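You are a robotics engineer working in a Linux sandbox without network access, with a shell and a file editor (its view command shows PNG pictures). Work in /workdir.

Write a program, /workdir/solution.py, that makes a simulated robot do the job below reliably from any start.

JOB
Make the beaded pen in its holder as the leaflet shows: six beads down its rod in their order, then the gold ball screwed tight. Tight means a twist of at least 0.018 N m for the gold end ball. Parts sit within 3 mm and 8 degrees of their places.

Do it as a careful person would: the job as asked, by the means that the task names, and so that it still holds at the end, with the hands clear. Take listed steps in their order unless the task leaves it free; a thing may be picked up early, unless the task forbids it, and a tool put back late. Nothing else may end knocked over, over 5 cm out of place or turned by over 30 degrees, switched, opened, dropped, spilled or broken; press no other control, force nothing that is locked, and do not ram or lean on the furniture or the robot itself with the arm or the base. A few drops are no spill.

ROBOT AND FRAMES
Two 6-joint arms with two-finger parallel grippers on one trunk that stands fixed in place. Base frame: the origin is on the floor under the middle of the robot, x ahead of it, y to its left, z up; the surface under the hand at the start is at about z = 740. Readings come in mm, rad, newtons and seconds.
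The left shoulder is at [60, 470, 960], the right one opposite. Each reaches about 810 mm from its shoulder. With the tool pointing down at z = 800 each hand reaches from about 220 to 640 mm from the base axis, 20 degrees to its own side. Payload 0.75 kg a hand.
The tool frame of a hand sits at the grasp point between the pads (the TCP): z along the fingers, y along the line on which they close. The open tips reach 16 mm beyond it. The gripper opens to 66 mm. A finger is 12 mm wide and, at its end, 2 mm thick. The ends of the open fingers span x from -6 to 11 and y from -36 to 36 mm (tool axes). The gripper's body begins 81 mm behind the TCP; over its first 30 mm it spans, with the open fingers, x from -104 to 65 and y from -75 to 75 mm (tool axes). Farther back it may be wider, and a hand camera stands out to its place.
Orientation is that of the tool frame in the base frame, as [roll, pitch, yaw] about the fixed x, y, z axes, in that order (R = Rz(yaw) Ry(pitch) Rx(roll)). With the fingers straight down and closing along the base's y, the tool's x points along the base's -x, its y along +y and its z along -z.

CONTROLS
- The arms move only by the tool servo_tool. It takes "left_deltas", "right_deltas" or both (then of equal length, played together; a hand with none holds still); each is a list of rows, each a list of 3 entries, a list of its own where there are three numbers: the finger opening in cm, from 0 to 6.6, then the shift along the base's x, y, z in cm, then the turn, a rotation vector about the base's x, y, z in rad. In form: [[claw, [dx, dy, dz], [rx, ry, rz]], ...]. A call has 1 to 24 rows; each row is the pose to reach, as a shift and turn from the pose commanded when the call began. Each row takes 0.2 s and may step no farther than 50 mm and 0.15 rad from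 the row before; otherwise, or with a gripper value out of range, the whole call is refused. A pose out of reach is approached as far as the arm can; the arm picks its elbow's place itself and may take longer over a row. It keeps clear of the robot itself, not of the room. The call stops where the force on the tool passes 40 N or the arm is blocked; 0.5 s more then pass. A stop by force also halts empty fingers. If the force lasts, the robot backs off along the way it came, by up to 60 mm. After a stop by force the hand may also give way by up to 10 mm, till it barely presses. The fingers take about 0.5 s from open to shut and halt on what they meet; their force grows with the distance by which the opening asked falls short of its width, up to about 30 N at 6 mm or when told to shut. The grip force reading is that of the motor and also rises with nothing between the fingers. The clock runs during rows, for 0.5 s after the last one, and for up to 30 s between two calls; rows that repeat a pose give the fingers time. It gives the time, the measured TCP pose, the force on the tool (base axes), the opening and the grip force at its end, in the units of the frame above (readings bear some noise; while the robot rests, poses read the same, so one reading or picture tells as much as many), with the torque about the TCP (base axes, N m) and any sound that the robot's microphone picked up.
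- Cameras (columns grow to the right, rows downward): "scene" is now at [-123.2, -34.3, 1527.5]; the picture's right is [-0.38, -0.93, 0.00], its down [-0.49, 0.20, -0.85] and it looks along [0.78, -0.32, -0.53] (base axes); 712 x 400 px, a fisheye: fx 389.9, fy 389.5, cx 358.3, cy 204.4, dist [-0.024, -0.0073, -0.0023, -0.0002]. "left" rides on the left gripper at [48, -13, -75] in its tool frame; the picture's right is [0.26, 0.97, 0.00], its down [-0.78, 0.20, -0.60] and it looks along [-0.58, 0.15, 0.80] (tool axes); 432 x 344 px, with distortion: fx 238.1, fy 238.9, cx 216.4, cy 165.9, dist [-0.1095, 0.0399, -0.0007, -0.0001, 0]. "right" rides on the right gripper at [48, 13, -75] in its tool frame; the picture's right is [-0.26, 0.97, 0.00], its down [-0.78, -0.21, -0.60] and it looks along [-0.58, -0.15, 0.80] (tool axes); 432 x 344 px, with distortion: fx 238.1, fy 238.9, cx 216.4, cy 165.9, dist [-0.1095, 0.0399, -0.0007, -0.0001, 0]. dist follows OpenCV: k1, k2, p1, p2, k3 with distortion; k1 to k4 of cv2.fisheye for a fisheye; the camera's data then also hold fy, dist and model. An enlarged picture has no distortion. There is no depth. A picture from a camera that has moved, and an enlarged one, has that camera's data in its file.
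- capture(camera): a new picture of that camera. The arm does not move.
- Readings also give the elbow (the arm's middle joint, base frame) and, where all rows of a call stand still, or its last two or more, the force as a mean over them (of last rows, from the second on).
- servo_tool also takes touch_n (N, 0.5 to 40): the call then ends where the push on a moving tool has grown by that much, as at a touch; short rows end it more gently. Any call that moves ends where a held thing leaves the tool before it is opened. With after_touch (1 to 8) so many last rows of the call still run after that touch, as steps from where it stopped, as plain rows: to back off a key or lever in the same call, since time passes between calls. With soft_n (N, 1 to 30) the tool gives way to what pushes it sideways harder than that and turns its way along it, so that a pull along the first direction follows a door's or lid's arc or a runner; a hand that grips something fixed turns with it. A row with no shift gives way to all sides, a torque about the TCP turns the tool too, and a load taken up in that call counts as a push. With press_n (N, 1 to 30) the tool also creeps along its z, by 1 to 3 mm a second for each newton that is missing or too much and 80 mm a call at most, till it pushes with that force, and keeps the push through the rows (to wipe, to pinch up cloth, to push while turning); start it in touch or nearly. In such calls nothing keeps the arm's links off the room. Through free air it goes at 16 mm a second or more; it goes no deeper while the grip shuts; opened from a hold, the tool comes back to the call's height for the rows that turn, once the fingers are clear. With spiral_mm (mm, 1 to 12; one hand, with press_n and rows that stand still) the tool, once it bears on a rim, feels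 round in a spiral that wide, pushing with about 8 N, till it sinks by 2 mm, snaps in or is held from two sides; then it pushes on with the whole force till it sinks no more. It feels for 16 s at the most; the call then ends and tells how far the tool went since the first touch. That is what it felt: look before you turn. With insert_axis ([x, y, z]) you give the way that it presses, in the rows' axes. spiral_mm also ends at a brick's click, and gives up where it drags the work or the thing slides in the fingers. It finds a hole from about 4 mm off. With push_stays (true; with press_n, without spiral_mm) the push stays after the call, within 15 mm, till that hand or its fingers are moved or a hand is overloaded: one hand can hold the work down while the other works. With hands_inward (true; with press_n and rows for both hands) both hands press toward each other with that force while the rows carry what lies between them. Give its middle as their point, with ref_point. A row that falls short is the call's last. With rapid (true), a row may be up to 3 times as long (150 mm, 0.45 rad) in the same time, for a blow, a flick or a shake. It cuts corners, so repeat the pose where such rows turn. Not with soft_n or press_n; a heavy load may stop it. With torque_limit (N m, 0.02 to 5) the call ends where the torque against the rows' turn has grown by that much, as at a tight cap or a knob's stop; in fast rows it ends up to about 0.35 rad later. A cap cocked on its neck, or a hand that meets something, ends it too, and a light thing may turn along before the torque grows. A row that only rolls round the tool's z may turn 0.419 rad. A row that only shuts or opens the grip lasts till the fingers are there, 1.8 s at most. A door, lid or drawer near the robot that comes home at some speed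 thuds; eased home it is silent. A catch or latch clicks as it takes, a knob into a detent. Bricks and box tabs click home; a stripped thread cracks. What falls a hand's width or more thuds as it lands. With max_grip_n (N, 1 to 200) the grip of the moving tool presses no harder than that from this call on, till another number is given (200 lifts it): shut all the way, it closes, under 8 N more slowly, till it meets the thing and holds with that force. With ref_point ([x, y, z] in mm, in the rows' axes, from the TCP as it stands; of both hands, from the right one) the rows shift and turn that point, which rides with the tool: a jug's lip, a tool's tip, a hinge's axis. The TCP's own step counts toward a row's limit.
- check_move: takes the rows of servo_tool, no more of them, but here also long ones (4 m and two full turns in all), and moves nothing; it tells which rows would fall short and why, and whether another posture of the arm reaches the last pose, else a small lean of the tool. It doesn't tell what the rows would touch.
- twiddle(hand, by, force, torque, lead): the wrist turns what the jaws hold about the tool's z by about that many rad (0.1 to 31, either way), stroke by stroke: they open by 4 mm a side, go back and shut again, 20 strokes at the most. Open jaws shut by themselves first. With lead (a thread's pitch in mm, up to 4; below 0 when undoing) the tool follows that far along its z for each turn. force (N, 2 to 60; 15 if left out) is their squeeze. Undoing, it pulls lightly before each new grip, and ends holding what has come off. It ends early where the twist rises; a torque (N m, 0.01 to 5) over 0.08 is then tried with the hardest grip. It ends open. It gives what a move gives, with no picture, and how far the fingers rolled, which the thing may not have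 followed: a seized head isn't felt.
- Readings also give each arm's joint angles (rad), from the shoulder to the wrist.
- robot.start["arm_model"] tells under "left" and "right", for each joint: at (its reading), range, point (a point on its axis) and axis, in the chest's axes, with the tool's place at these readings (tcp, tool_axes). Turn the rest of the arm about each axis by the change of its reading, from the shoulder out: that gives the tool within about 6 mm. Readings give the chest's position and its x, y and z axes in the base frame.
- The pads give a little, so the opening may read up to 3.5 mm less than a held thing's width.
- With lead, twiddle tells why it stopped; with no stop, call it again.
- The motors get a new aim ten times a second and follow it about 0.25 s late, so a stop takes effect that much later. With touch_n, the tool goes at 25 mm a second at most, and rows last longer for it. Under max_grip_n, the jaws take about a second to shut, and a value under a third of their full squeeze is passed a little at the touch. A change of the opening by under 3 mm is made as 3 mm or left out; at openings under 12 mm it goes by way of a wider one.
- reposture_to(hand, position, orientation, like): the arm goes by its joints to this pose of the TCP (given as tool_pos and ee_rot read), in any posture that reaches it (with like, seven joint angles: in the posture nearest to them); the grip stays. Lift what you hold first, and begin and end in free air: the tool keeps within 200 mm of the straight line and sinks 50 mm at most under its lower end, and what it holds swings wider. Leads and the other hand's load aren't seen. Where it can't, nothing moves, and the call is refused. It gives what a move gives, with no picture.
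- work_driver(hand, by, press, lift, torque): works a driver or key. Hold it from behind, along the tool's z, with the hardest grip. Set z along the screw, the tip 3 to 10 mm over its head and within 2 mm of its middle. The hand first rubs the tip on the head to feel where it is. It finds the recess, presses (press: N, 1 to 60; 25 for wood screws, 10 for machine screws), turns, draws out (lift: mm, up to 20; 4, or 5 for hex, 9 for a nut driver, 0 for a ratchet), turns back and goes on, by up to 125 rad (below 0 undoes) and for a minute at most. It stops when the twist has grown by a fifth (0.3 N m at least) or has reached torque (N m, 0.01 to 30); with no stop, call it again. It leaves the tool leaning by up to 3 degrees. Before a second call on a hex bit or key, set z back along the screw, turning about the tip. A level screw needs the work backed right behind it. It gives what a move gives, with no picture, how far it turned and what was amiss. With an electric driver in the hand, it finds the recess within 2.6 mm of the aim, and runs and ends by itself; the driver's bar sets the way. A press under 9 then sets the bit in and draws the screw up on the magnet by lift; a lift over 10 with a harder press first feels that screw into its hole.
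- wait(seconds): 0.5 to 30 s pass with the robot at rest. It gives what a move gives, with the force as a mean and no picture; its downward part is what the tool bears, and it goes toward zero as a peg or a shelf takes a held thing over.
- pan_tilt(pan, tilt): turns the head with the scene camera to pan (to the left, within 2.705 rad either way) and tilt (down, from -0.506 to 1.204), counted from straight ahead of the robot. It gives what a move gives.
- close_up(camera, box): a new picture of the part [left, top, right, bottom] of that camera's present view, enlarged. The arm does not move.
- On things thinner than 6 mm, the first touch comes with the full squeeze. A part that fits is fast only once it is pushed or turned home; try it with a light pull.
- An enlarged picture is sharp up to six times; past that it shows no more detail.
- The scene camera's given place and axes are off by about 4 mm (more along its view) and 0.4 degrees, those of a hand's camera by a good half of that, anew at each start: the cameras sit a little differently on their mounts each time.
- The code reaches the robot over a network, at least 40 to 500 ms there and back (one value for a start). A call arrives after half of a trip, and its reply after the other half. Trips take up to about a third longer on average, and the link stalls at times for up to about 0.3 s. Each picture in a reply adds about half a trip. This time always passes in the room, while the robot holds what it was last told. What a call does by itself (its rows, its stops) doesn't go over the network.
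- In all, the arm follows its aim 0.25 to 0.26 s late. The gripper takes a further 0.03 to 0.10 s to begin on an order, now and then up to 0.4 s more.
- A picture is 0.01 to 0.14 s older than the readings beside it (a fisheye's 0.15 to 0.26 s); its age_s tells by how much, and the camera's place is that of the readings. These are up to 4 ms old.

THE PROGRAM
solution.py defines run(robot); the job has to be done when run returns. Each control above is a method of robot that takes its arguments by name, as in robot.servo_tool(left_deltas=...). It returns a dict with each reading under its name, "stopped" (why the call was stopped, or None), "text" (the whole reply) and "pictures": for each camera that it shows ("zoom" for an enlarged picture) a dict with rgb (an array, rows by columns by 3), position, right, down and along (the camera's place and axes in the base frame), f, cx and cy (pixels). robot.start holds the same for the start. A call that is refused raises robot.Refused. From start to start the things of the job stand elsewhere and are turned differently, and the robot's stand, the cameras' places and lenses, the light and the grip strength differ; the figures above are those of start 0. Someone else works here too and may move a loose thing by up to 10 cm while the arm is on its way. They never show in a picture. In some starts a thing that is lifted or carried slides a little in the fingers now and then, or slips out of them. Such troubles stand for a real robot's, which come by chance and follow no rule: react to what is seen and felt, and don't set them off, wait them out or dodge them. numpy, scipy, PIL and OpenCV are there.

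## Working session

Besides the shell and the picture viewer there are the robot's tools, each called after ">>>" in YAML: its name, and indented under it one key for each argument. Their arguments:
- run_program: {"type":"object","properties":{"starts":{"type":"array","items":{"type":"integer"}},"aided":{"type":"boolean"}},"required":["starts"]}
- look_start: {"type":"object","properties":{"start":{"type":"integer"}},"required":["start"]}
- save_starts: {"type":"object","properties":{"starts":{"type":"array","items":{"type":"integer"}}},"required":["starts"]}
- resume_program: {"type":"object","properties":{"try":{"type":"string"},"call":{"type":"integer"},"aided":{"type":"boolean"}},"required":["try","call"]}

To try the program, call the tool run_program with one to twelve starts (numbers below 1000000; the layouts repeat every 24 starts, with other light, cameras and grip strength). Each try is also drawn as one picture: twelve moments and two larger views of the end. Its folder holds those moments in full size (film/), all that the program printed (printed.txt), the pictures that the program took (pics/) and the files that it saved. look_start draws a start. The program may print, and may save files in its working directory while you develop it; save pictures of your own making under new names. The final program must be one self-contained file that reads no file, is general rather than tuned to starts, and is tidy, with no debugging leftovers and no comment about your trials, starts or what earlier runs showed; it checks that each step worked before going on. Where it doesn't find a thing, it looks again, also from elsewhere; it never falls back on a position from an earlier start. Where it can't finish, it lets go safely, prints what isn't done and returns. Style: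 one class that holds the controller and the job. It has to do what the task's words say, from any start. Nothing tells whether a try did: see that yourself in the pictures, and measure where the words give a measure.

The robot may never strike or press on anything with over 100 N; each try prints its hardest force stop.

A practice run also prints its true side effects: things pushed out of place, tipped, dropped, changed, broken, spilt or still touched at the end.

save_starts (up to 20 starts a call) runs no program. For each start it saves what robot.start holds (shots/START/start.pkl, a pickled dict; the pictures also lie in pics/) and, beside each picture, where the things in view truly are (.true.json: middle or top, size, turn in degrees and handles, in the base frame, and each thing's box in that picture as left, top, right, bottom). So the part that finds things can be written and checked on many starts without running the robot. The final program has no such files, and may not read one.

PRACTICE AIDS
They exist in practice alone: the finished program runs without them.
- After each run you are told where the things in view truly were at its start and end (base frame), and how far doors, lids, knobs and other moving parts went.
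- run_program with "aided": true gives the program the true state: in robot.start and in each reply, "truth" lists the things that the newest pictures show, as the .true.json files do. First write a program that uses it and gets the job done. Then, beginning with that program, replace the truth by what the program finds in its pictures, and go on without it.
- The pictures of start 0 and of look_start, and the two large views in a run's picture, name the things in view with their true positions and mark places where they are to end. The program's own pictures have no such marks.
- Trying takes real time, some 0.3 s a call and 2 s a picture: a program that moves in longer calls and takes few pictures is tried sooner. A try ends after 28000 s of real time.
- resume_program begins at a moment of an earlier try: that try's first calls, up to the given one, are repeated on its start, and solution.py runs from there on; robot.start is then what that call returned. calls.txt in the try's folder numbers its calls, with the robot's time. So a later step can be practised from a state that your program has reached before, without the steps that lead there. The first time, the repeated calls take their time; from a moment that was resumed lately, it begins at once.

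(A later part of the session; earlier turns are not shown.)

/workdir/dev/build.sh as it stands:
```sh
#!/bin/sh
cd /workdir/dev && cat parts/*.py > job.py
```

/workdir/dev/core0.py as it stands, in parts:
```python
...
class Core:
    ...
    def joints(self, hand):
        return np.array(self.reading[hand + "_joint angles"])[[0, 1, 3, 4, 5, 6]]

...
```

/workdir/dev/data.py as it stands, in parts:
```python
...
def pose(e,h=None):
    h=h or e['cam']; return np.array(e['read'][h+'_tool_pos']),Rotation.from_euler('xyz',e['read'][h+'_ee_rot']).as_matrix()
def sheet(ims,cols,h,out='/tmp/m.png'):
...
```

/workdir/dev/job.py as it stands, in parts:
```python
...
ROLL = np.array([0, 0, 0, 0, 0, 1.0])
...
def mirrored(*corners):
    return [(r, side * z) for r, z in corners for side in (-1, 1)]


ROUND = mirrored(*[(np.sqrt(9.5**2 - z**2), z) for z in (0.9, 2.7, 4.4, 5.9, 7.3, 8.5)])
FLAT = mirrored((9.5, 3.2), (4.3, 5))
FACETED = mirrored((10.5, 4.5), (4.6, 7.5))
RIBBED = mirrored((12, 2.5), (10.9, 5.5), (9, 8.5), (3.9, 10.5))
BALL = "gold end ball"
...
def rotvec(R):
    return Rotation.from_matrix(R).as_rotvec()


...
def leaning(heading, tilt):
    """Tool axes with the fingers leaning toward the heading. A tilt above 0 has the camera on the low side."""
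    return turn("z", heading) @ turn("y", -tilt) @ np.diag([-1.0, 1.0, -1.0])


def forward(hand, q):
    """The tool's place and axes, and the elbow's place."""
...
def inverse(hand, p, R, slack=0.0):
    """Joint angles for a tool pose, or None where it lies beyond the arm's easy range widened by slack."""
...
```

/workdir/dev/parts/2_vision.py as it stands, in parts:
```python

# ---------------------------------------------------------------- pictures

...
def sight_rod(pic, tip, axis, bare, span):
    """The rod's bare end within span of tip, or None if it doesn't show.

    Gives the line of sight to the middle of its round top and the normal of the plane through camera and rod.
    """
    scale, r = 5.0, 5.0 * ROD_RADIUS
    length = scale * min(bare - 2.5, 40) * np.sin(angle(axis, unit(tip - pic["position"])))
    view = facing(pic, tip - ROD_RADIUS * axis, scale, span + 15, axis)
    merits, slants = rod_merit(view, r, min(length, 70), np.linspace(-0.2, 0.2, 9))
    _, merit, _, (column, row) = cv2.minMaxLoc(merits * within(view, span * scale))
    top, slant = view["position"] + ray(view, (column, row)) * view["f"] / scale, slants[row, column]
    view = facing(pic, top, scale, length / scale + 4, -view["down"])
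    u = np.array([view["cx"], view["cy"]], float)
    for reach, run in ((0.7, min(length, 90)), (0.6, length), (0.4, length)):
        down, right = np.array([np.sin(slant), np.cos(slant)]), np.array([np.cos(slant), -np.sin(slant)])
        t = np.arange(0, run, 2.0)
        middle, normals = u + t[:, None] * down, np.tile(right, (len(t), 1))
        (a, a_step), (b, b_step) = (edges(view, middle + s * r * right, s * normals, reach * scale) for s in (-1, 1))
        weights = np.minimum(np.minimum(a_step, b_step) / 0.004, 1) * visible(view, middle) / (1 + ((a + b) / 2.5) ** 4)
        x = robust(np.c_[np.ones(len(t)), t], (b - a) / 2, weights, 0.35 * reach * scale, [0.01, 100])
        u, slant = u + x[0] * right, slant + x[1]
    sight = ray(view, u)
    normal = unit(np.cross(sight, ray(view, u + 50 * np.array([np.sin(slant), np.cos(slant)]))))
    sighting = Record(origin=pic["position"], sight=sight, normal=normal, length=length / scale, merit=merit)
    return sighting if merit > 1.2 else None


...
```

```bash
cd /workdir && python3 - <<'E'
s=open('dev/parts/1_head.py').read()
s=s.replace("mirrored((9.5, 3.2), (4.3, 5))","mirrored((9.5, 3.05), (4.4, 5))").replace("mirrored((10.5, 4.5), (4.6, 7.5))","mirrored((10.5, 4.6), (5.3, 7.5))").replace("mirrored((12, 2.5), (10.9, 5.5), (9, 8.5), (3.9, 10.5))","mirrored((12, 2.4), (10.9, 5.5), (8.9, 8.5), (4.2, 10.5))")
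open('dev/parts/1_head.py','w').write(s)
s=open('dev/parts/2_vision.py').read()
s=s.replace("merit > 1.2","merit > 1.7")
open('dev/parts/2_vision.py','w').write(s)
E
cat > solution.py <<'E'
import sys; sys.path.insert(0,'/workdir/dev')
from job import *
import time
np.set_printoptions(precision=2,suppress=True,linewidth=170)
def run(robot):
    h='left'; J=lambda r:np.array(r[h+'_joint angles'])[[0,1,3,4,5,6]]
    pose=lambda r:(np.array(r[h+'_tool_pos']),Rotation.from_euler('xyz',r[h+'_ee_rot']).as_matrix())
    R=leaning(-0.8,0.5); p=np.array([450,60,1000.]); q=inverse(h,p,R)
    r=robot.reposture_to(hand=h,position=p.tolist(),orientation=Rotation.from_matrix(R).as_euler('xyz').tolist(),like=np.insert(q,2,0).tolist())
    print(r['t'],(J(r)-q)*1e3,pose(r)[0]-p,r['text'][:200])
    def show(name,r):
        s=f"{name} t {r.get('t')}"
        if h+'_tool_pos' in r: s+=f" {(J(r)-q)*1e3} {pose(r)[0]-p}"
        for pic in (r.get('pictures') or {}).values():
            s+=f" cam {pic['position']-p}"+(f" mount {(pic['position']-pose(r)[0])@pose(r)[1]}" if h+'_tool_pos' in r else '')
        print(s)
    def go(q1,n=2):
        nonlocal q
        p0,R0,_=forward(h,q); rows=[]
        for t in np.linspace(0,1,n+1)[1:]:
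            p1,R1,_=forward(h,q+(q1-q)*t); rows.append([3.0,((p1-p0)/10).tolist(),rotvec(R1@R0.T).tolist()])
        q=q1; return robot.servo_tool(left_deltas=rows)
    show('zoom',robot.close_up(camera=h,box=[100,50,300,250])); show('cap',robot.capture(camera=h))
    for d in(0.08,-0.08):
        r=go(q+d*np.array([1,.6,-.6,1,1,1]),4); p=forward(h,q)[0]; show('move',r)
        show('zoom',robot.close_up(camera=h,box=[100,50,300,250])); show('cap',robot.capture(camera=h)); show('wait',robot.wait(seconds=2)); show('cap',robot.capture(camera=h))
    for d in(-0.8,1.6,-0.8): show('roll',go(q+d*ROLL,int(abs(d)/.4+.5)))
    show('wait',robot.wait(seconds=1))
E
dev/build.sh
```

```text
(no output)
```

>>> run_program:
  starts: [2]
  aided: true

```text
start 2: the program ran to its end; ended at 16 s after 17 calls; force stops 0; side effects: none; picture: runs/020_start2/film.png
truly, at the start (base frame, mm): white round bead middle [574.0, 86.0, 748.0], turned -33.0 degrees; teal faceted bead middle [415.0, 234.0, 747.0], turned 158.0 degrees; black flat bead middle [533.0, -154.0, 763.0], turned -64.0 degrees; pink ribbed bead middle [651.0, 104.0, 751.0], turned 24.0 degrees; yellow flat bead middle [470.0, -155.0, 763.0], turned -64.0 degrees; gold end ball middle [412.0, 198.0, 748.0], turned -9.0 degrees; pink pen blank middle [525.0, 10.0, 829.0], turned -90.0 degrees; bead board middle [520.0, -191.0, 752.0], turned -64.0 degrees; red round bead middle [519.0, -252.0, 766.0], turned -64.0 degrees; green ribbed bead middle [557.0, -203.0, 769.0], turned -64.0 degrees; bead board middle [525.0, 195.0, 752.0], turned -90.0 degrees; blue faceted bead middle [553.0, 222.0, 765.0], turned -90.0 degrees
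truly, at the end (base frame, mm): white round bead middle [574.0, 86.0, 748.0], turned -33.0 degrees; black flat bead middle [533.0, -154.0, 763.0], turned -64.0 degrees; pink ribbed bead middle [651.0, 104.0, 751.0], turned 24.0 degrees; yellow flat bead middle [470.0, -155.0, 763.0], turned -64.0 degrees; pink pen blank middle [525.0, 10.0, 829.0], turned -90.0 degrees; bead board middle [525.0, 195.0, 752.0], turned -90.0 degrees; bead board middle [520.0, -191.0, 752.0], turned -64.0 degrees; red round bead middle [519.0, -252.0, 766.0], turned -64.0 degrees; green ribbed bead middle [557.0, -203.0, 769.0], turned -64.0 degrees; leaflet middle [851.0, 132.0, 873.0], turned -109.0 degrees
1.5 [ 4.49  4.94 21.49  2.39  2.94  7.7 ] [ -5.3   1.9 -11.7] t: 1.5
left_tool_pos: [444.7, 61.9, 988.3]
left_ee_rot: [-3.136, 0.471, 2.348]
left_ft_force: [-3.9, 3.5, -0.2]
left_moment: [-0.01, 0.08, 0.05]
left_opening: 66.0
left_grip_force: 0.1
left_joint angl
zoom t None cam [-67.3  48.1  32.9]
cap t None cam [-67.2  48.   32.8]
move t 3.4 [-0.51  7.94 17.49 -4.61 -0.06 -6.3 ] [ -1.24   3.86 -11.19]
zoom t None cam [-56.74  51.06  40.41]
cap t None cam [-56.74  51.06  40.51]
wait t 6.4 [-0.51  7.94 15.49 -4.61  1.94 -6.3 ] [ -1.14   3.46 -11.09]
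cap t None cam [-56.64  50.76  40.61]
move t 8.0 [ 4.49 36.94  4.49 -1.61  4.94 10.7 ] [ -2.   -1.  -22.4]
zoom t None cam [-63.8  44.8  23.5]
cap t None cam [-63.8  44.8  23.5]
wait t 11.1 [ 4.49 34.94  4.49 -2.61  4.94  8.7 ] [ -1.9  -0.6 -22. ]
cap t None cam [-63.8  45.1  23.8]
roll t 12.3 [ 4.49 32.94  4.49  2.39  4.94  7.7 ] [ -2.4  -0.9 -21.7]
roll t 13.8 [  2.49  31.94   9.49   4.39   1.94 -19.3 ] [ -2.7  -0.7 -21.4]
roll t 14.8 [ 2.49 31.94  9.49  2.39  2.94 12.7 ] [ -2.8  -0.1 -21.3]
wait t 16.4 [ 2.49 31.94  9.49  2.39  6.94  8.7 ] [ -3.    0.2 -21.1]
```

```bash
cd /workdir; cat dev/build.sh; cat dev/parts/1_head.py
```

```text
#!/bin/sh
cd /workdir/dev && cat parts/*.py > job.py
"""Threads six beads on the rod of a pen that stands in its holder, and screws the gold end ball on.

Lengths are in mm and angles in rad. The scene camera gives a rough map of the table. Whatever needs
precision is measured by the working hand's own camera, relative to that hand's fingers.
"""
from itertools import product
from types import SimpleNamespace as Record

import cv2
import numpy as np
from scipy.ndimage import gaussian_filter1d
from scipy.spatial.transform import Rotation

UP = np.array([0.0, 0.0, 1.0])

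# The arms. Joints: waist, shoulder, elbow, forearm roll, wrist pitch, wrist roll.
SIDE = {"left": -1, "right": 1}
SHOULDER = {"left": np.array([60.0, 470.0, 960.0]), "right": np.array([60.0, -470.0, 960.0])}
UPPER_ARM, FOREARM, HAND, ELBOW_KINK = 305.85, 300.0, 199.7, 0.196
JOINT_LOW = np.array([-2.9, -1.2, 0.53, -2.6, 0.25, -2.95])
JOINT_HIGH = np.array([2.9, 1.19, 2.6, 2.6, 2.1, 2.95])
JOINT_LAG = np.array([0.006, 0.014, 0.006, 0.004, 0.004, 0.004])  # how far friction keeps a joint short of its aim
PARKED = np.array([0.15, -0.05, 1.45, 0.0, 1.3, 0.0])
ROLL = np.array([0, 0, 0, 0, 0, 1.0])
GRIP_POINT = np.array([3.5, 0.0, 11.0])  # where a part's middle belongs, in the tool frame
CIRCLE = np.array([(np.cos(a), np.sin(a)) for a in np.arange(90) * np.pi / 45])
CAMERA_KEYS = ("position", "right", "down", "along")

# The work.
TABLE, BOARD_TOP, PEDESTAL_TOP, PEG_TOP, HOLDER_TOP, COLLAR_TOP, ROD_TOP = 740, 752, 758, 764, 796, 817, 913
BOARD_SIZE, PLATE_SIZE = (104, 160), (62, 100)
PEGS = np.array([(28, 27), (28, -27), (-28, 54), (-28, 0), (-28, -54)], float)
ROD_RADIUS, MOUTH_RADIUS = 1.35, 3.1
WOOD = Record(tint=(0.425, 0.338), shade=(0.7, 1.8))
STEEL = Record(tint=(0.342, 0.333), shade=(0.55, 0.95))
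HOLDER = Record(tint=(0.433, 0.317), shade=(0.2, 0.62))


def solid(profile, tint, shade=(0.1, 2.0), sides=32):
    """A turned part, from the (radius, height) corners of its profile, its chromaticity and its range of brightness."""
    angles = np.arange(sides) * 2 * np.pi / sides
    vertices = np.array([(r * np.cos(a), r * np.sin(a), z) for r, z in profile for a in angles])
    size = np.mean([max(r * np.cos(a) + z * np.sin(a) for r, z in profile) for a in np.linspace(0, np.pi / 2, 10)])
    radius, half = np.max(profile, 0)
    return Record(vertices=vertices, radius=radius, half=half, size=size, sides=sides, tint=tint, shade=shade)


def mirrored(*corners):
    return [(r, side * z) for r, z in corners for side in (-1, 1)]


ROUND = mirrored(*[(np.sqrt(9.5**2 - z**2), z) for z in (0.9, 2.7, 4.4, 5.9, 7.3, 8.5)])
FLAT = mirrored((9.5, 3.05), (4.4, 5))
FACETED = mirrored((10.5, 4.6), (5.3, 7.5))
RIBBED = mirrored((12, 2.4), (10.9, 5.5), (8.9, 8.5), (4.2, 10.5))
BALL = "gold end ball"
PARTS = {  # in the leaflet's order
    "white round bead": solid(ROUND, (0.335, 0.330), shade=(0.5, 3.0)),
    "teal faceted bead": solid(FACETED, (0.150, 0.421), sides=8),
    "black flat bead": solid(FLAT, (0.339, 0.327), shade=(0.0, 0.5)),
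    "pink ribbed bead": solid(RIBBED, (0.439, 0.238)),
    "yellow flat bead": solid(FLAT, (0.486, 0.406)),
    "purple round bead": solid(ROUND, (0.324, 0.215)),
    BALL: solid([(4.4, -8), (8, -4.5), (8, 3.7), (6.15, 7.1), (4, 8)], (0.445, 0.361), shade=(0.15, 3.0)),
}
SPARES = {
    "blue faceted bead": solid(FACETED, (0.205, 0.282), sides=8),
    "red round bead": solid(ROUND, (0.572, 0.206)),
    "green ribbed bead": solid(RIBBED, (0.272, 0.469)),
}


# ---------------------------------------------------------------- geometry

def unit(v):
    return np.asarray(v, float) / np.linalg.norm(v, axis=-1, keepdims=True)


def across(v, axis):
    """The share of v that is square to the axis."""
    return v - axis * (v @ axis)


def angle(a, b):
    return np.arccos(np.clip(a @ b, -1, 1))


def bearing(v):
    return np.arctan2(v[1], v[0])


def turn(axis, by):
    c, s = np.cos(by), np.sin(by)
    return np.array({"x": [[1, 0, 0], [0, c, -s], [0, s, c]], "y": [[c, 0, s], [0, 1, 0], [-s, 0, c]],
                     "z": [[c, -s, 0], [s, c, 0], [0, 0, 1]]}[axis], float)


def rotvec(R):
    return Rotation.from_matrix(R).as_rotvec()


def frame(axis, sideways=(0.3, 0.9, 0.1)):
    """Axes with z along the axis and y as near to sideways as can be."""
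    y = unit(across(np.asarray(sideways, float), axis))
    return np.c_[np.cross(y, axis), y, axis]


def leaning(heading, tilt):
    """Tool axes with the fingers leaning toward the heading. A tilt above 0 has the camera on the low side."""
    return turn("z", heading) @ turn("y", -tilt) @ np.diag([-1.0, 1.0, -1.0])


def forward(hand, q):
    """The tool's place and axes, and the elbow's place."""
    s = SIDE[hand]
    waist = turn("z", s * q[0])
    fore = waist @ turn("y", q[1] + q[2] - np.pi / 2)
    elbow = SHOULDER[hand] + waist @ turn("y", q[1] + ELBOW_KINK) @ UP * UPPER_ARM
    R = fore @ turn("x", s * q[3]) @ turn("y", q[4]) @ turn("x", s * q[5]) @ turn("y", np.pi / 2)
    return elbow + FOREARM * fore[:, 0] + HAND * R[:, 2], R, elbow


def inverse(hand, p, R, slack=0.0):
    """Joint angles for a tool pose, or None where it lies beyond the arm's easy range widened by slack."""
    wrist = p - HAND * R[:, 2] - SHOULDER[hand]
    span = np.linalg.norm(wrist)
    if not 150 < span < UPPER_ARM + FOREARM:
        return None
    bend = np.pi - np.arccos((UPPER_ARM**2 + FOREARM**2 - span**2) / (2 * UPPER_ARM * FOREARM))
    lift = np.arccos(wrist[2] / span) - np.arccos((UPPER_ARM**2 + span**2 - FOREARM**2) / (2 * UPPER_ARM * span))
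    M = (turn("z", bearing(wrist)) @ turn("y", lift + bend - np.pi / 2)).T @ R
    swing, flex = np.arctan2(M[1, 2], -M[2, 2]), np.arccos(np.clip(M[0, 2], -1, 1))
    N = (turn("x", swing) @ turn("y", flex)).T @ M
    s = SIDE[hand]
    q = np.array([s * bearing(wrist), lift - ELBOW_KINK, bend + ELBOW_KINK, s * swing, flex,
                  s * np.arctan2(N[1, 0], -N[2, 0])])
    room = slack * np.array([0.1, 0.02, 0.2, 0.3, 0.12, 0.08])
    return q if np.all(q > JOINT_LOW - room) and np.all(q < JOINT_HIGH + room) else None


def finger_corners(side, opening, length):
    """Corners of the wedge that ends a finger, in the tool frame."""
    corners = []
    for back in (0, length):
        for x, z in ((8.99 + 0.2 * back, 15.7 - back), (-0.85 - 0.349 * back, min(15.25, 15.7 - back))):
            corners += [(x, side * (opening / 2 + y), z) for y in (0.098 * back - 0.12, 0.443 * back + 1.59)]
    return np.array(corners)


def finger_spheres(opening):
    """Spheres (x, y, z, radius) that fill the fingers, in the tool frame."""
    spheres = []
    for back in (1, 5, 10, 17, 26, 38, 52, 66):
        r = min(1 + 0.23 * back, 13)
        spread = max(6 + 0.28 * back - r, 0)
        spheres += [(3.5 + i * spread, side * (opening / 2 + r), 16 - back, r) for i in (-1, 0, 1) for side in (-1, 1)]
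    return np.array(spheres)


def body_spheres(hand):
    """Spheres that fill the gripper's body, its cameras and the wrist, in the tool frame."""
    spheres = [(3 + x, y, -93, 17) for x in (-7, 7) for y in range(-60, 61, 20)]
    spheres += [(48, 13 * SIDE[hand], -75, 15), (30, 10 * SIDE[hand], -85, 9), (-45, 0, -125, 18)]
    spheres += [(x, y, z, 20) for x, z in ((-72, -120), (-96, -108)) for y in (-7, 7)]
    return np.array(spheres + [(0, 0, z, 34) for z in (-122, -148, -174, -200)], float)


def placed(spheres, p, R):
    return np.c_[p + spheres[:, :3] @ R.T, spheres[:, 3]]


def block(middle, top, size=(0, 0), yaw=0.0, radius=0.0):
    """An obstacle: an upright prism over a rectangle that is widened by a radius."""
    return middle[0], middle[1], size[0] / 2, size[1] / 2, yaw, radius, top


def gap(spheres, blocks):
    """The least distance between any sphere and any obstacle."""
    x, y, half_x, half_y, yaw, radius, top = np.asarray(blocks, float).T
    dx, dy = spheres[:, :1] - x, spheres[:, 1:2] - y
    a = np.abs(dx * np.cos(yaw) + dy * np.sin(yaw)) - half_x
    b = np.abs(dy * np.cos(yaw) - dx * np.sin(yaw)) - half_y
    beside = np.hypot(np.maximum(a, 0), np.maximum(b, 0)) + np.minimum(np.maximum(a, b), 0) - radius
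    above = spheres[:, 2:3] - top
    apart = np.hypot(np.maximum(beside, 0), np.maximum(above, 0)) + np.minimum(np.maximum(beside, above), 0)
    return float((apart - spheres[:, 3:]).min())
```

```bash
cd /workdir; cat dev/parts/2_vision.py
```

```text
# ---------------------------------------------------------------- pictures

def project(pic, points):
    d = np.asarray(points, float) - pic["position"]
    x = np.stack([d @ pic["right"], d @ pic["down"]], -1) / np.maximum(d @ pic["along"], 1.0)[..., None]
    r = np.linalg.norm(x, axis=-1, keepdims=True) + 1e-12
    if pic.get("model") == "fisheye":
        t = np.arctan(r)
        x = x * t / r * (1 + sum(k * t ** (2 * i + 2) for i, k in enumerate(pic["dist"])))
    elif "dist" in pic:
        x = x * (1 + pic["dist"][0] * r**2 + pic["dist"][1] * r**4)
    return x * [pic["f"], pic.get("fy", pic["f"])] + [pic["cx"], pic["cy"]]


def ray(pic, u):
    u = np.asarray(u, float)
    return unit(pic["along"] * pic["f"] + (u[..., :1] - pic["cx"]) * pic["right"] + (u[..., 1:] - pic["cy"]) * pic["down"])


def at_height(origin, direction, z):
    return origin + direction * (z - origin[2]) / direction[..., 2:]


def sample(image, u, border=cv2.BORDER_REPLICATE):
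    u = np.asarray(u, np.float32)
    values = cv2.remap(image, u.reshape(-1, u.shape[-2], 2), None, cv2.INTER_LINEAR, borderMode=border)
    return values.reshape(u.shape[:-1] + image.shape[2:])


def develop(pic, covers=()):
    """Adds "tone", the colours relative to the grey table, and "clear", which is 0 on the covering bodies."""
    rgb = cv2.GaussianBlur(pic["rgb"].astype(np.float32), (0, 0), 0.7) + 2
    clear = np.ones(rgb.shape[:2], np.float32)
    for corners in covers:
        cv2.fillConvexPoly(clear, cv2.convexHull(np.round(project(pic, corners)).astype(np.int32)), 0)
    some = rgb[::4, ::4][clear[::4, ::4] > 0]
    grey = some[(np.ptp(some, axis=1) < 0.13 * some.sum(1)) & (some.sum(1) > 210)]
    white = np.median(grey, 0) if len(grey) > 100 else np.float32([140, 133, 118])
    return dict(pic, tone=rgb / white, clear=cv2.erode(clear, np.ones((7, 7))))


def facing(pic, centre, scale, span, up=None):
    """The picture as a camera aimed straight at the centre would show it, with scale pixels to the mm."""
    along = unit(centre - pic["position"])
    down = unit(across(pic["down"] if up is None else -up, along))
    half = int(scale * span)
    view = dict(position=pic["position"], right=np.cross(down, along), down=down, along=along, cx=half, cy=half,
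                f=scale * np.linalg.norm(centre - pic["position"]))
    u = project(pic, pic["position"] + 100 * ray(view, pixels(view)))
    smooth = cv2.GaussianBlur(pic["tone"], (0, 0), max(0.5 * pic["f"] / view["f"], 0.3))
    return dict(view, tone=sample(smooth, u), clear=sample(pic["clear"], u, cv2.BORDER_CONSTANT))


def likeness(tone, colour):
    """From 0 to 1, how well each pixel has the colour; paler or deeper tints of it count too."""
    shade = tone.mean(-1)
    off = tone[..., :2] / (3 * shade[..., None]) - colour.tint
    hue = np.array(colour.tint) - 1 / 3
    if np.linalg.norm(hue) > 0.05:
        deeper = off @ unit(hue)
        off = off - (deeper * np.where(deeper > 0, 0.75, 0.45))[..., None] * unit(hue)
    lit = np.clip((shade - colour.shade[0]) / 0.1 + 1, 0, 1) * np.clip((colour.shade[1] - shade) / 0.1, 0, 1)
    return (np.exp(-0.5 * (off**2).sum(-1) / 0.025**2) * lit).astype(np.float32)


def grain(view, faint):
    """Edge directions as the cosine and sine of their doubled angle, faded where an edge is faint."""
    root = np.sqrt(view["tone"])
    root -= 0.9 * cv2.GaussianBlur(root, (0, 0), 3)
    gx, gy = cv2.Sobel(root, cv2.CV_32F, 1, 0) / 8, cv2.Sobel(root, cv2.CV_32F, 0, 1) / 8
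    xx, yy, xy = (gx * gx).sum(2), (gy * gy).sum(2), (gx * gy).sum(2)
    weight = view["clear"] / (xx + yy + faint**2)
    return (xx - yy) * weight, 2 * xy * weight


def stencil(points, values):
    """A filter kernel that holds the values at the points."""
    k = int(np.abs(points).max()) + 4
    kernel = np.zeros((2 * k + 1, 2 * k + 1, values.shape[1]), np.float32)
    x, y = np.round(points + k).astype(int).T
    np.add.at(kernel, (y, x), values)
    return cv2.GaussianBlur(kernel, (0, 0), 0.9)


def match(field, points, normals, weights):
    """For each place in the picture, how well its edges run along an outline laid there."""
    nx, ny = normals.T
    kernel = stencil(points, (weights * np.array([nx * nx - ny * ny, 2 * nx * ny])).T)
    return sum(cv2.filter2D(field[i], -1, kernel[..., i]) for i in (0, 1))


def pixels(view):
    return np.dstack(np.meshgrid(*[np.arange(2 * view["cx"] + 1)] * 2))


def within(view, radius):
    return np.linalg.norm(pixels(view) - view["cx"], axis=2) <= radius


def outline(pic, corners, count):
    """Evenly spaced points on the silhouette of a convex body, and their outward normals in the picture."""
    u = project(pic, corners)
    hull = cv2.convexHull(u.astype(np.float32), returnPoints=False)[:, 0]
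    hull = np.append(hull, hull[0])
    step = np.diff(u[hull], axis=0) + 1e-9
    run = np.concatenate([[0], np.cumsum(np.linalg.norm(step, axis=1))])
    marks = (np.arange(count) + 0.5) / count * run[-1]
    k = np.searchsorted(run, marks) - 1
    t = ((marks - run[k]) / np.diff(run)[k])[:, None]
    return corners[hull[k]] * (1 - t) + corners[hull[k + 1]] * t, unit(step[k])[:, ::-1] * [1, -1]


def edges(pic, u, normals, reach, colour=None):
    """Offset in pixels and strength of the best colour step along each normal, with the colour on its inside."""
    s = np.arange(-reach - 6, reach + 6.1, 0.5)
    beside = np.linspace(-2.4, 2.4, 5)[:, None, None] * (normals[:, ::-1] * [1, -1])[:, None, None]
    tone = sample(pic["tone"], u[:, None, None] + s[:, None] * normals[:, None, None] + beside).mean(1)
    fine, coarse = (gaussian_filter1d(tone, width, axis=1, order=1) for width in (1.6, 6))
    step = np.linalg.norm((fine - 0.8 * coarse) / np.sqrt(tone.mean(1, keepdims=True)), axis=2)
    merit = np.minimum(step, 0.02 + 0.1 * step) * np.exp(-0.5 * (s / (0.8 * reach)) ** 2)
    if colour:
        like = likeness(tone, colour)
        merit *= (0.15 + np.roll(like, 6, 1)) * (1.4 - np.roll(like, -6, 1))
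    peak = (step >= np.roll(step, 1, 1)) & (step > np.roll(step, -1, 1)) & (np.abs(s) <= reach)
    i, k = np.arange(len(u)), np.clip((merit * peak).argmax(1), 1, len(s) - 2)
    a, b, c = step[i, k - 1], step[i, k], step[i, k + 1]
    return s[k] + 0.25 * (a - c) / np.minimum(a - 2 * b + c, -1e-9) * peak[i, k], b * peak[i, k]


def visible(pic, u):
    return sample(pic["clear"], u, cv2.BORDER_CONSTANT) > 0.99


def leverage(pic, points, normals, pivot):
    """Pixels by which each outline point moves along its normal, per mm of shift and per rad of turn."""
    d = points - pic["position"]
    depth = (d @ pic["along"])[:, None]
    n = normals[:, :1] * pic["right"] + normals[:, 1:] * pic["down"]
    per_mm = (n - (n * d).sum(1, keepdims=True) / depth * pic["along"]) * pic["f"] / depth
    return np.c_[per_mm, np.cross(points - pivot, per_mm)]


def robust(J, wanted, weights, width, stiffness=0.0, rest=0.0):
    """Least squares for J x = wanted that discounts misfits over width and draws x toward rest."""
    x, stiffness = np.zeros(J.shape[1]), np.ones(J.shape[1]) * stiffness + 1e-9
    for ease in (2.4, 1.6, 1, 1):
        w = weights / (1 + ((wanted - J @ x) / (ease * width)) ** 2) ** 2
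        x = np.linalg.solve((J.T * w) @ J + np.diag(stiffness), (J.T * w) @ wanted + stiffness * rest)
    return x


def mouth(part, centre, axis, radius=MOUTH_RADIUS):
    """Points on the rim of the hole at the end to which the axis points."""
    t = np.arange(24)[:, None] * np.pi / 12
    a = unit(np.cross(axis, [0.3, 0.9, 0.1]))[..., None, :]
    axis = axis[..., None, :]
    return centre + axis * part.half + radius * (a * np.cos(t) + np.cross(axis, a) * np.sin(t))


def spot(pic, part, centre, span, R=None, depth=0.2):
    """The likeliest places of a part within span of the line of sight to centre, the best first.

    Its distance may differ by the share depth. Without its axes R the part is sought as a ball.
    """
    scale = 2.5
    view = facing(pic, centre, scale, span + 16)
    field, like = grain(view, 0.008), likeness(view["tone"], part) * view["clear"]
    points, normals = CIRCLE * part.size * scale, CIRCLE
    if R is not None:
        points, normals = outline(view, centre + part.vertices @ R.T, 90)
        points = project(view, points) - view["cx"]
    area, found = within(view, span * scale), []
    for zoom in np.exp(np.linspace(-depth, depth, 2 * int(np.ceil(depth / 0.05)) + 1)):
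        k = int(np.abs(points).max() * zoom)
        inside = cv2.fillConvexPoly(np.zeros((2 * k + 1,) * 2, np.float32), np.int32(np.round(0.8 * zoom * points + k)), 1)
        merit = match(field, points * zoom, normals, 1 / 90) * cv2.filter2D(like, -1, inside / inside.sum()) * area
        _, top, _, u = cv2.minMaxLoc(merit)
        found.append((top, view["position"] + ray(view, u) * view["f"] / scale / zoom))
    return [place for top, place in sorted(found, key=lambda f: -f[0]) if top > 0.1]


def fit(pic, part, centre, R, reaches=(1.6, 1.0, 0.6, 0.4, 0.3), freedom=0.3):
    """Moves the part's model until its silhouette and the rim of its hole lie on the picture's edges.

    score and hole tell which share of the two lies on an edge; freedom is how far R may be wrong.
    """
    scale = pic["f"] / ((centre - pic["position"]) @ pic["along"])
    first = centre, R
    for reach in reaches:
        reach = max(reach * scale, 2)
        points, normals = outline(pic, centre + part.vertices @ R.T, 72)
        off, strength = edges(pic, project(pic, points), normals, reach, part)
        toward = R[:, 2] @ unit(pic["position"] - centre)
        if toward < -0.3 or toward > 0.3 and part is not PARTS[BALL]:
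            rim, rim_normals = outline(pic, mouth(part, centre, R[:, 2] * np.sign(toward)), 24)
            rim_off, rim_strength = edges(pic, project(pic, rim), rim_normals, min(reach, 0.5 * scale))
            points, normals = np.r_[points, rim], np.r_[normals, rim_normals]
            off, strength = np.r_[off, rim_off], np.r_[strength, rim_strength]
        seen = visible(pic, project(pic, points))
        weights = seen * strength**2 / (strength**2 + 0.006**2)
        J = leverage(pic, points, normals, centre)
        x = robust(J, off, weights, 0.25 * reach, 0.5 / np.repeat([15, freedom], 3) ** 2,
                   np.r_[first[0] - centre, rotvec(first[1] @ R.T)])
        centre, R = centre + x[:3], Rotation.from_rotvec(x[3:]).as_matrix() @ R
    good = weights * np.exp(-0.5 * ((off - J @ x) / (0.3 + 0.08 * scale)) ** 2)
    inner = project(pic, centre + 0.7 * (points[:72] - centre))
    colour = (likeness(sample(pic["tone"], inner), part) * seen[:72]).sum() / max(seen[:72].sum(), 30)
    score = good[:72].sum() / max(seen[:72].sum(), 30) * min(colour / 0.4, 1)
    return Record(centre=centre, R=R, axis=R[:, 2], score=score, hole=good[72:].sum() / 24)


def hole_direction(pic, part, centre):
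    """The direction from the part's middle in which the rim of a hole shows best."""
    k = np.arange(5000) + 0.5
    z = 1 - k / 2500
    axes = np.c_[np.sqrt(1 - z * z) * np.cos(k * 2.39996), np.sqrt(1 - z * z) * np.sin(k * 2.39996), z]
    axes = axes[axes @ unit(pic["position"] - centre) > 0.3]
    light = np.log(pic["tone"].mean(2))
    rings = [project(pic, mouth(part, centre, axes, MOUTH_RADIUS + more)) for more in (-0.4, 0.4, 1.0)]
    inner, outer, beyond = (sample(light, ring) for ring in rings)
    contrast = np.sqrt(np.abs(inner - outer) + 0.01) - np.sqrt(np.abs(beyond - outer) + 0.01)
    return axes[(contrast * visible(pic, rings[2])).mean(1).argmax()]


def track(pic, part, centre, R, span, freedom=0.3):
    """The pose of a part that should lie within span of centre, turned about as R; None if it doesn't show."""
    starts = spot(pic, part, centre, span, R, depth=span / np.linalg.norm(centre - pic["position"]))
    fits = [fit(pic, part, start, R, freedom=freedom) for start in (centre, *starts[:2])]
    best = max(fits, key=lambda f: f.score + f.hole)
    return best if best.score > 0.35 and np.linalg.norm(best.centre - centre) < span + 3 else None


def recognise(pic, part, centre, span, axis=UP):
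    """The pose of a part within span of centre, whichever way it is turned; None if it doesn't show."""
    starts = spot(pic, part, centre, span, frame(axis))[:3] + spot(pic, part, centre, span)[:2]
    if not starts:
        return None
    spins = [turn("z", a) for a in ((0, 0.26, 0.52) if part.sides == 8 else (0,))]

    def best_fit(middles, axes):
        return max((fit(pic, part, m, frame(a) @ spin) for m, a, spin in product(middles, axes, spins)), key=merit)

    def merit(f):
        return f.score + max(f.hole - 0.3, 0) + 0.1 * (f.axis @ axis > 0.96)

    best = best_fit(starts, [axis])
    if best.score < 0.55 or best.hole < 0.5:
        lying = [np.array([np.cos(a), np.sin(a), 0]) for a in np.arange(6) * np.pi / 6]
        middle = best.centre if best.score > 0.4 else starts[0]
        best = max(best, best_fit([middle], [-hole_direction(pic, part, middle), *lying]), key=merit)
    return best if best.score > 0.35 else None


def rod_merit(view, r, length, slant):
    """For each place, how much it looks like the round, glinting top of a grey bar that hangs from it at this slant."""
    field, light = grain(view, 0.014), cv2.GaussianBlur(np.log(view["tone"].min(2)), (0, 0), 0.15 * r)
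    ring = np.zeros((2 * int(r) + 1,) * 2, np.uint8)
    glint = light - cv2.dilate(light, cv2.circle(ring, (int(r),) * 2, int(0.75 * r), 1))
    glint = np.clip(cv2.dilate(glint * view["clear"], np.ones((7, 7))) / 0.15, 0, 1)
    cap = np.array([(np.cos(a), -np.sin(a)) for a in np.linspace(0.3, np.pi - 0.3, 15)])
    top = match(field, cap * r, cap, 0.7 / 15) + 0.8 * glint
    shaft, beyond = np.arange(0, length), np.arange(-4.5 * r, -1.3 * r)
    weights = np.r_[np.full(len(shaft), 1 / len(shaft)), np.full(len(beyond), -0.5 / len(beyond))]
    grey, merits = likeness(view["tone"], STEEL), []
    for down, right in ((np.array([np.sin(a), np.cos(a)]), np.array([np.cos(a), -np.sin(a)])) for a in slant):
        line, normals = np.r_[shaft, beyond][:, None] * down, np.tile(right, (len(weights), 1))
        sides = [match(field, line + s * r * right, normals, weights) for s in (-1, 1)]
        body = cv2.filter2D(grey, -1, stencil(line[:len(shaft)], weights[:len(shaft), None]))
        merits.append(np.minimum(*sides) + 0.3 * sum(sides) + 0.5 * body + top)
    return np.max(merits, 0), slant[np.argmax(merits, 0)]


def sight_rod(pic, tip, axis, bare, span):
    """The rod's bare end within span of tip, or None if it doesn't show.

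    Gives the line of sight to the middle of its round top and the normal of the plane through camera and rod.
    """
    scale, r = 5.0, 5.0 * ROD_RADIUS
    length = scale * min(bare - 2.5, 40) * np.sin(angle(axis, unit(tip - pic["position"])))
    view = facing(pic, tip - ROD_RADIUS * axis, scale, span + 15, axis)
    merits, slants = rod_merit(view, r, min(length, 70), np.linspace(-0.2, 0.2, 9))
    _, merit, _, (column, row) = cv2.minMaxLoc(merits * within(view, span * scale))
    top, slant = view["position"] + ray(view, (column, row)) * view["f"] / scale, slants[row, column]
    view = facing(pic, top, scale, length / scale + 4, -view["down"])
    u = np.array([view["cx"], view["cy"]], float)
    for reach, run in ((0.7, min(length, 90)), (0.6, length), (0.4, length)):
        down, right = np.array([np.sin(slant), np.cos(slant)]), np.array([np.cos(slant), -np.sin(slant)])
        t = np.arange(0, run, 2.0)
        middle, normals = u + t[:, None] * down, np.tile(right, (len(t), 1))
        (a, a_step), (b, b_step) = (edges(view, middle + s * r * right, s * normals, reach * scale) for s in (-1, 1))
        weights = np.minimum(np.minimum(a_step, b_step) / 0.004, 1) * visible(view, middle) / (1 + ((a + b) / 2.5) ** 4)
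        x = robust(np.c_[np.ones(len(t)), t], (b - a) / 2, weights, 0.35 * reach * scale, [0.01, 100])
        u, slant = u + x[0] * right, slant + x[1]
    sight = ray(view, u)
    normal = unit(np.cross(sight, ray(view, u + 50 * np.array([np.sin(slant), np.cos(slant)]))))
    sighting = Record(origin=pic["position"], sight=sight, normal=normal, length=length / scale, merit=merit)
    return sighting if merit > 1.7 else None


def locate_rod(sightings, tip, axis, doubt):
    """The tip and direction of the rod that fit the sightings, given a guess that is doubt mm unsure."""
    rows, wanted = list(np.eye(3) / doubt), list((tip - ROD_RADIUS * axis) / doubt)
    spread = (np.eye(3) - np.outer(axis, axis)) / 0.06**2
    for s in sightings:
        for direction, error in ((s.normal, 0.2), (np.cross(s.normal, s.sight), 0.6)):
            rows.append(direction / error)
            wanted.append(direction @ s.origin / error)
        spread += np.outer(s.normal, s.normal) * (s.length / 0.2) ** 2
    middle = np.linalg.lstsq(np.array(rows), np.array(wanted), rcond=None)[0]
    found = np.linalg.eigh(spread)[1][:, 0]
    found *= np.sign(found @ axis)
    return middle + ROD_RADIUS * found, found, np.abs(np.array(rows) @ middle - wanted)[3:].max()


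def finger_correction(pics, openings):
    """Shift and turn that lay the finger models on their silhouettes, and the share of points that then fit."""
    shift, R = np.zeros(3), np.eye(3)
    for reach in (6, 4, 2.5, 1.5, 1, 0.6, 0.6):
        J, off, weights = [], [], []
        for (pic, opening), side in product(zip(pics, openings), (-1, 1)):
            corners = (finger_corners(side, opening, 40) - GRIP_POINT) @ R.T + GRIP_POINT + shift
            points, normals = outline(pic, corners, 150)
            near = points[:, 2] - shift[2] > -10
            points, normals, scale = points[near], normals[near], pic["f"] / 100
            u, s = project(pic, points), np.arange(-reach * scale, reach * scale, 0.25)
            rise = gaussian_filter1d(sample(pic["tone"].mean(2), u[:, None] + s[:, None] * normals[:, None]), 4, order=1)
            J.append(leverage(pic, points, normals, GRIP_POINT + shift) / scale)
            off.append(s[rise.argmax(1)] / scale)
            weights.append((rise.max(1) > 0.007) * visible(pic, u))
        J, off, weights = np.concatenate(J), np.concatenate(off), np.concatenate(weights)
        x = robust(J, off, weights, reach / 3, np.repeat([0.002, 150 * reach**4], 3), np.r_[-shift, -rotvec(R)])
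        shift, R = shift + x[:3], Rotation.from_rotvec(x[3:]).as_matrix() @ R
    return shift, R, np.mean(weights * (np.abs(off - J @ x) < 0.12))


def from_above(pics, z, colour):
    """A map of a colour over the table at height z, and the place of each of its 2 mm cells."""
    x, y = np.meshgrid(np.arange(250, 780, 2.0), np.arange(-480, 560, 2.0))
    places = np.dstack([x, y, np.full_like(x, z)])
    like, count = np.zeros(x.shape, np.float32), np.full(x.shape, 1e-3, np.float32)
    for pic in pics:
        u = project(pic, places)
        clear = sample(pic["clear"], u, cv2.BORDER_CONSTANT)
        like += clear * sample(likeness(pic["tone"], colour), u)
        count += clear
    return np.minimum(like / count / 0.6, 1), places


def rectangles(pics, z, colour, size, count):
    """Middle and yaw of up to count rectangles of that colour and size that lie at height z."""
    like, places = from_above(pics, z, colour)
    k = int(np.hypot(*size) / 4) + 8
    x, y = np.meshgrid(*[np.arange(-k, k + 1) * 2.0] * 2)
    yaws, merits = np.radians(np.arange(-90, 90, 2)), []
    for yaw in yaws:
        out = np.maximum(np.abs(x * np.cos(yaw) + y * np.sin(yaw)) - size[0] / 2,
                         np.abs(y * np.cos(yaw) - x * np.sin(yaw)) - size[1] / 2)
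        inside, border = (out < 0) * (1 + 3 * (out > -8)), (out > 0) & (out < 8)
        merits.append(cv2.filter2D(like, -1, np.float32(inside / inside.sum() - border / border.sum())))
    merit, best = np.max(merits, 0), np.argmax(merits, 0)
    found = []
    for _ in range(count):
        _, top, _, (column, row) = cv2.minMaxLoc(merit)
        if top > 0.55:
            found.append(Record(middle=places[row, column], yaw=yaws[best[row, column]], merit=top))
        merit[np.linalg.norm(places - places[row, column], axis=2) < min(size)] = 0
    return found


def scatter(pic, centre, span):
    """Places round the centre where a bead or the ball may lie, each as a line of sight with its merit."""
    scale = 1.3
    view = facing(pic, centre, scale, span)
    field, sights = grain(view, 0.008), ray(view, pixels(view))
    radii = 7 * 1.06 ** np.arange(20)
    rings = np.array([match(field, CIRCLE * r, CIRCLE, 1 / 90) for r in radii])
    rings = np.maximum(rings, np.maximum(np.roll(rings, 1, 0), np.roll(rings, -1, 0)))
    places = at_height(view["position"], sights, BOARD_TOP)
    on_table = (places[..., 0] > 250) & (places[..., 0] < 730) & (sights[..., 2] < 0)
    pixels_per_mm = view["f"] / np.linalg.norm(places - view["position"], axis=2)
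    found = []
    for name, part in {**PARTS, **SPARES}.items():
        index = np.clip(np.round(np.log(part.size * pixels_per_mm / 7) / np.log(1.06)), 1, 18).astype(int)
        like = cv2.blur(likeness(view["tone"], part) * view["clear"], (int(1.3 * scale * part.size),) * 2)
        merit = np.take_along_axis(rings, index[None], 0)[0] * like * on_table
        peaks = np.argwhere((merit > 0.25) & (merit == cv2.dilate(merit, np.ones((21, 21)))))
        found += [Record(merit=merit[i, j], name=name, origin=view["position"], sight=sights[i, j]) for i, j in peaks]
    return found
```

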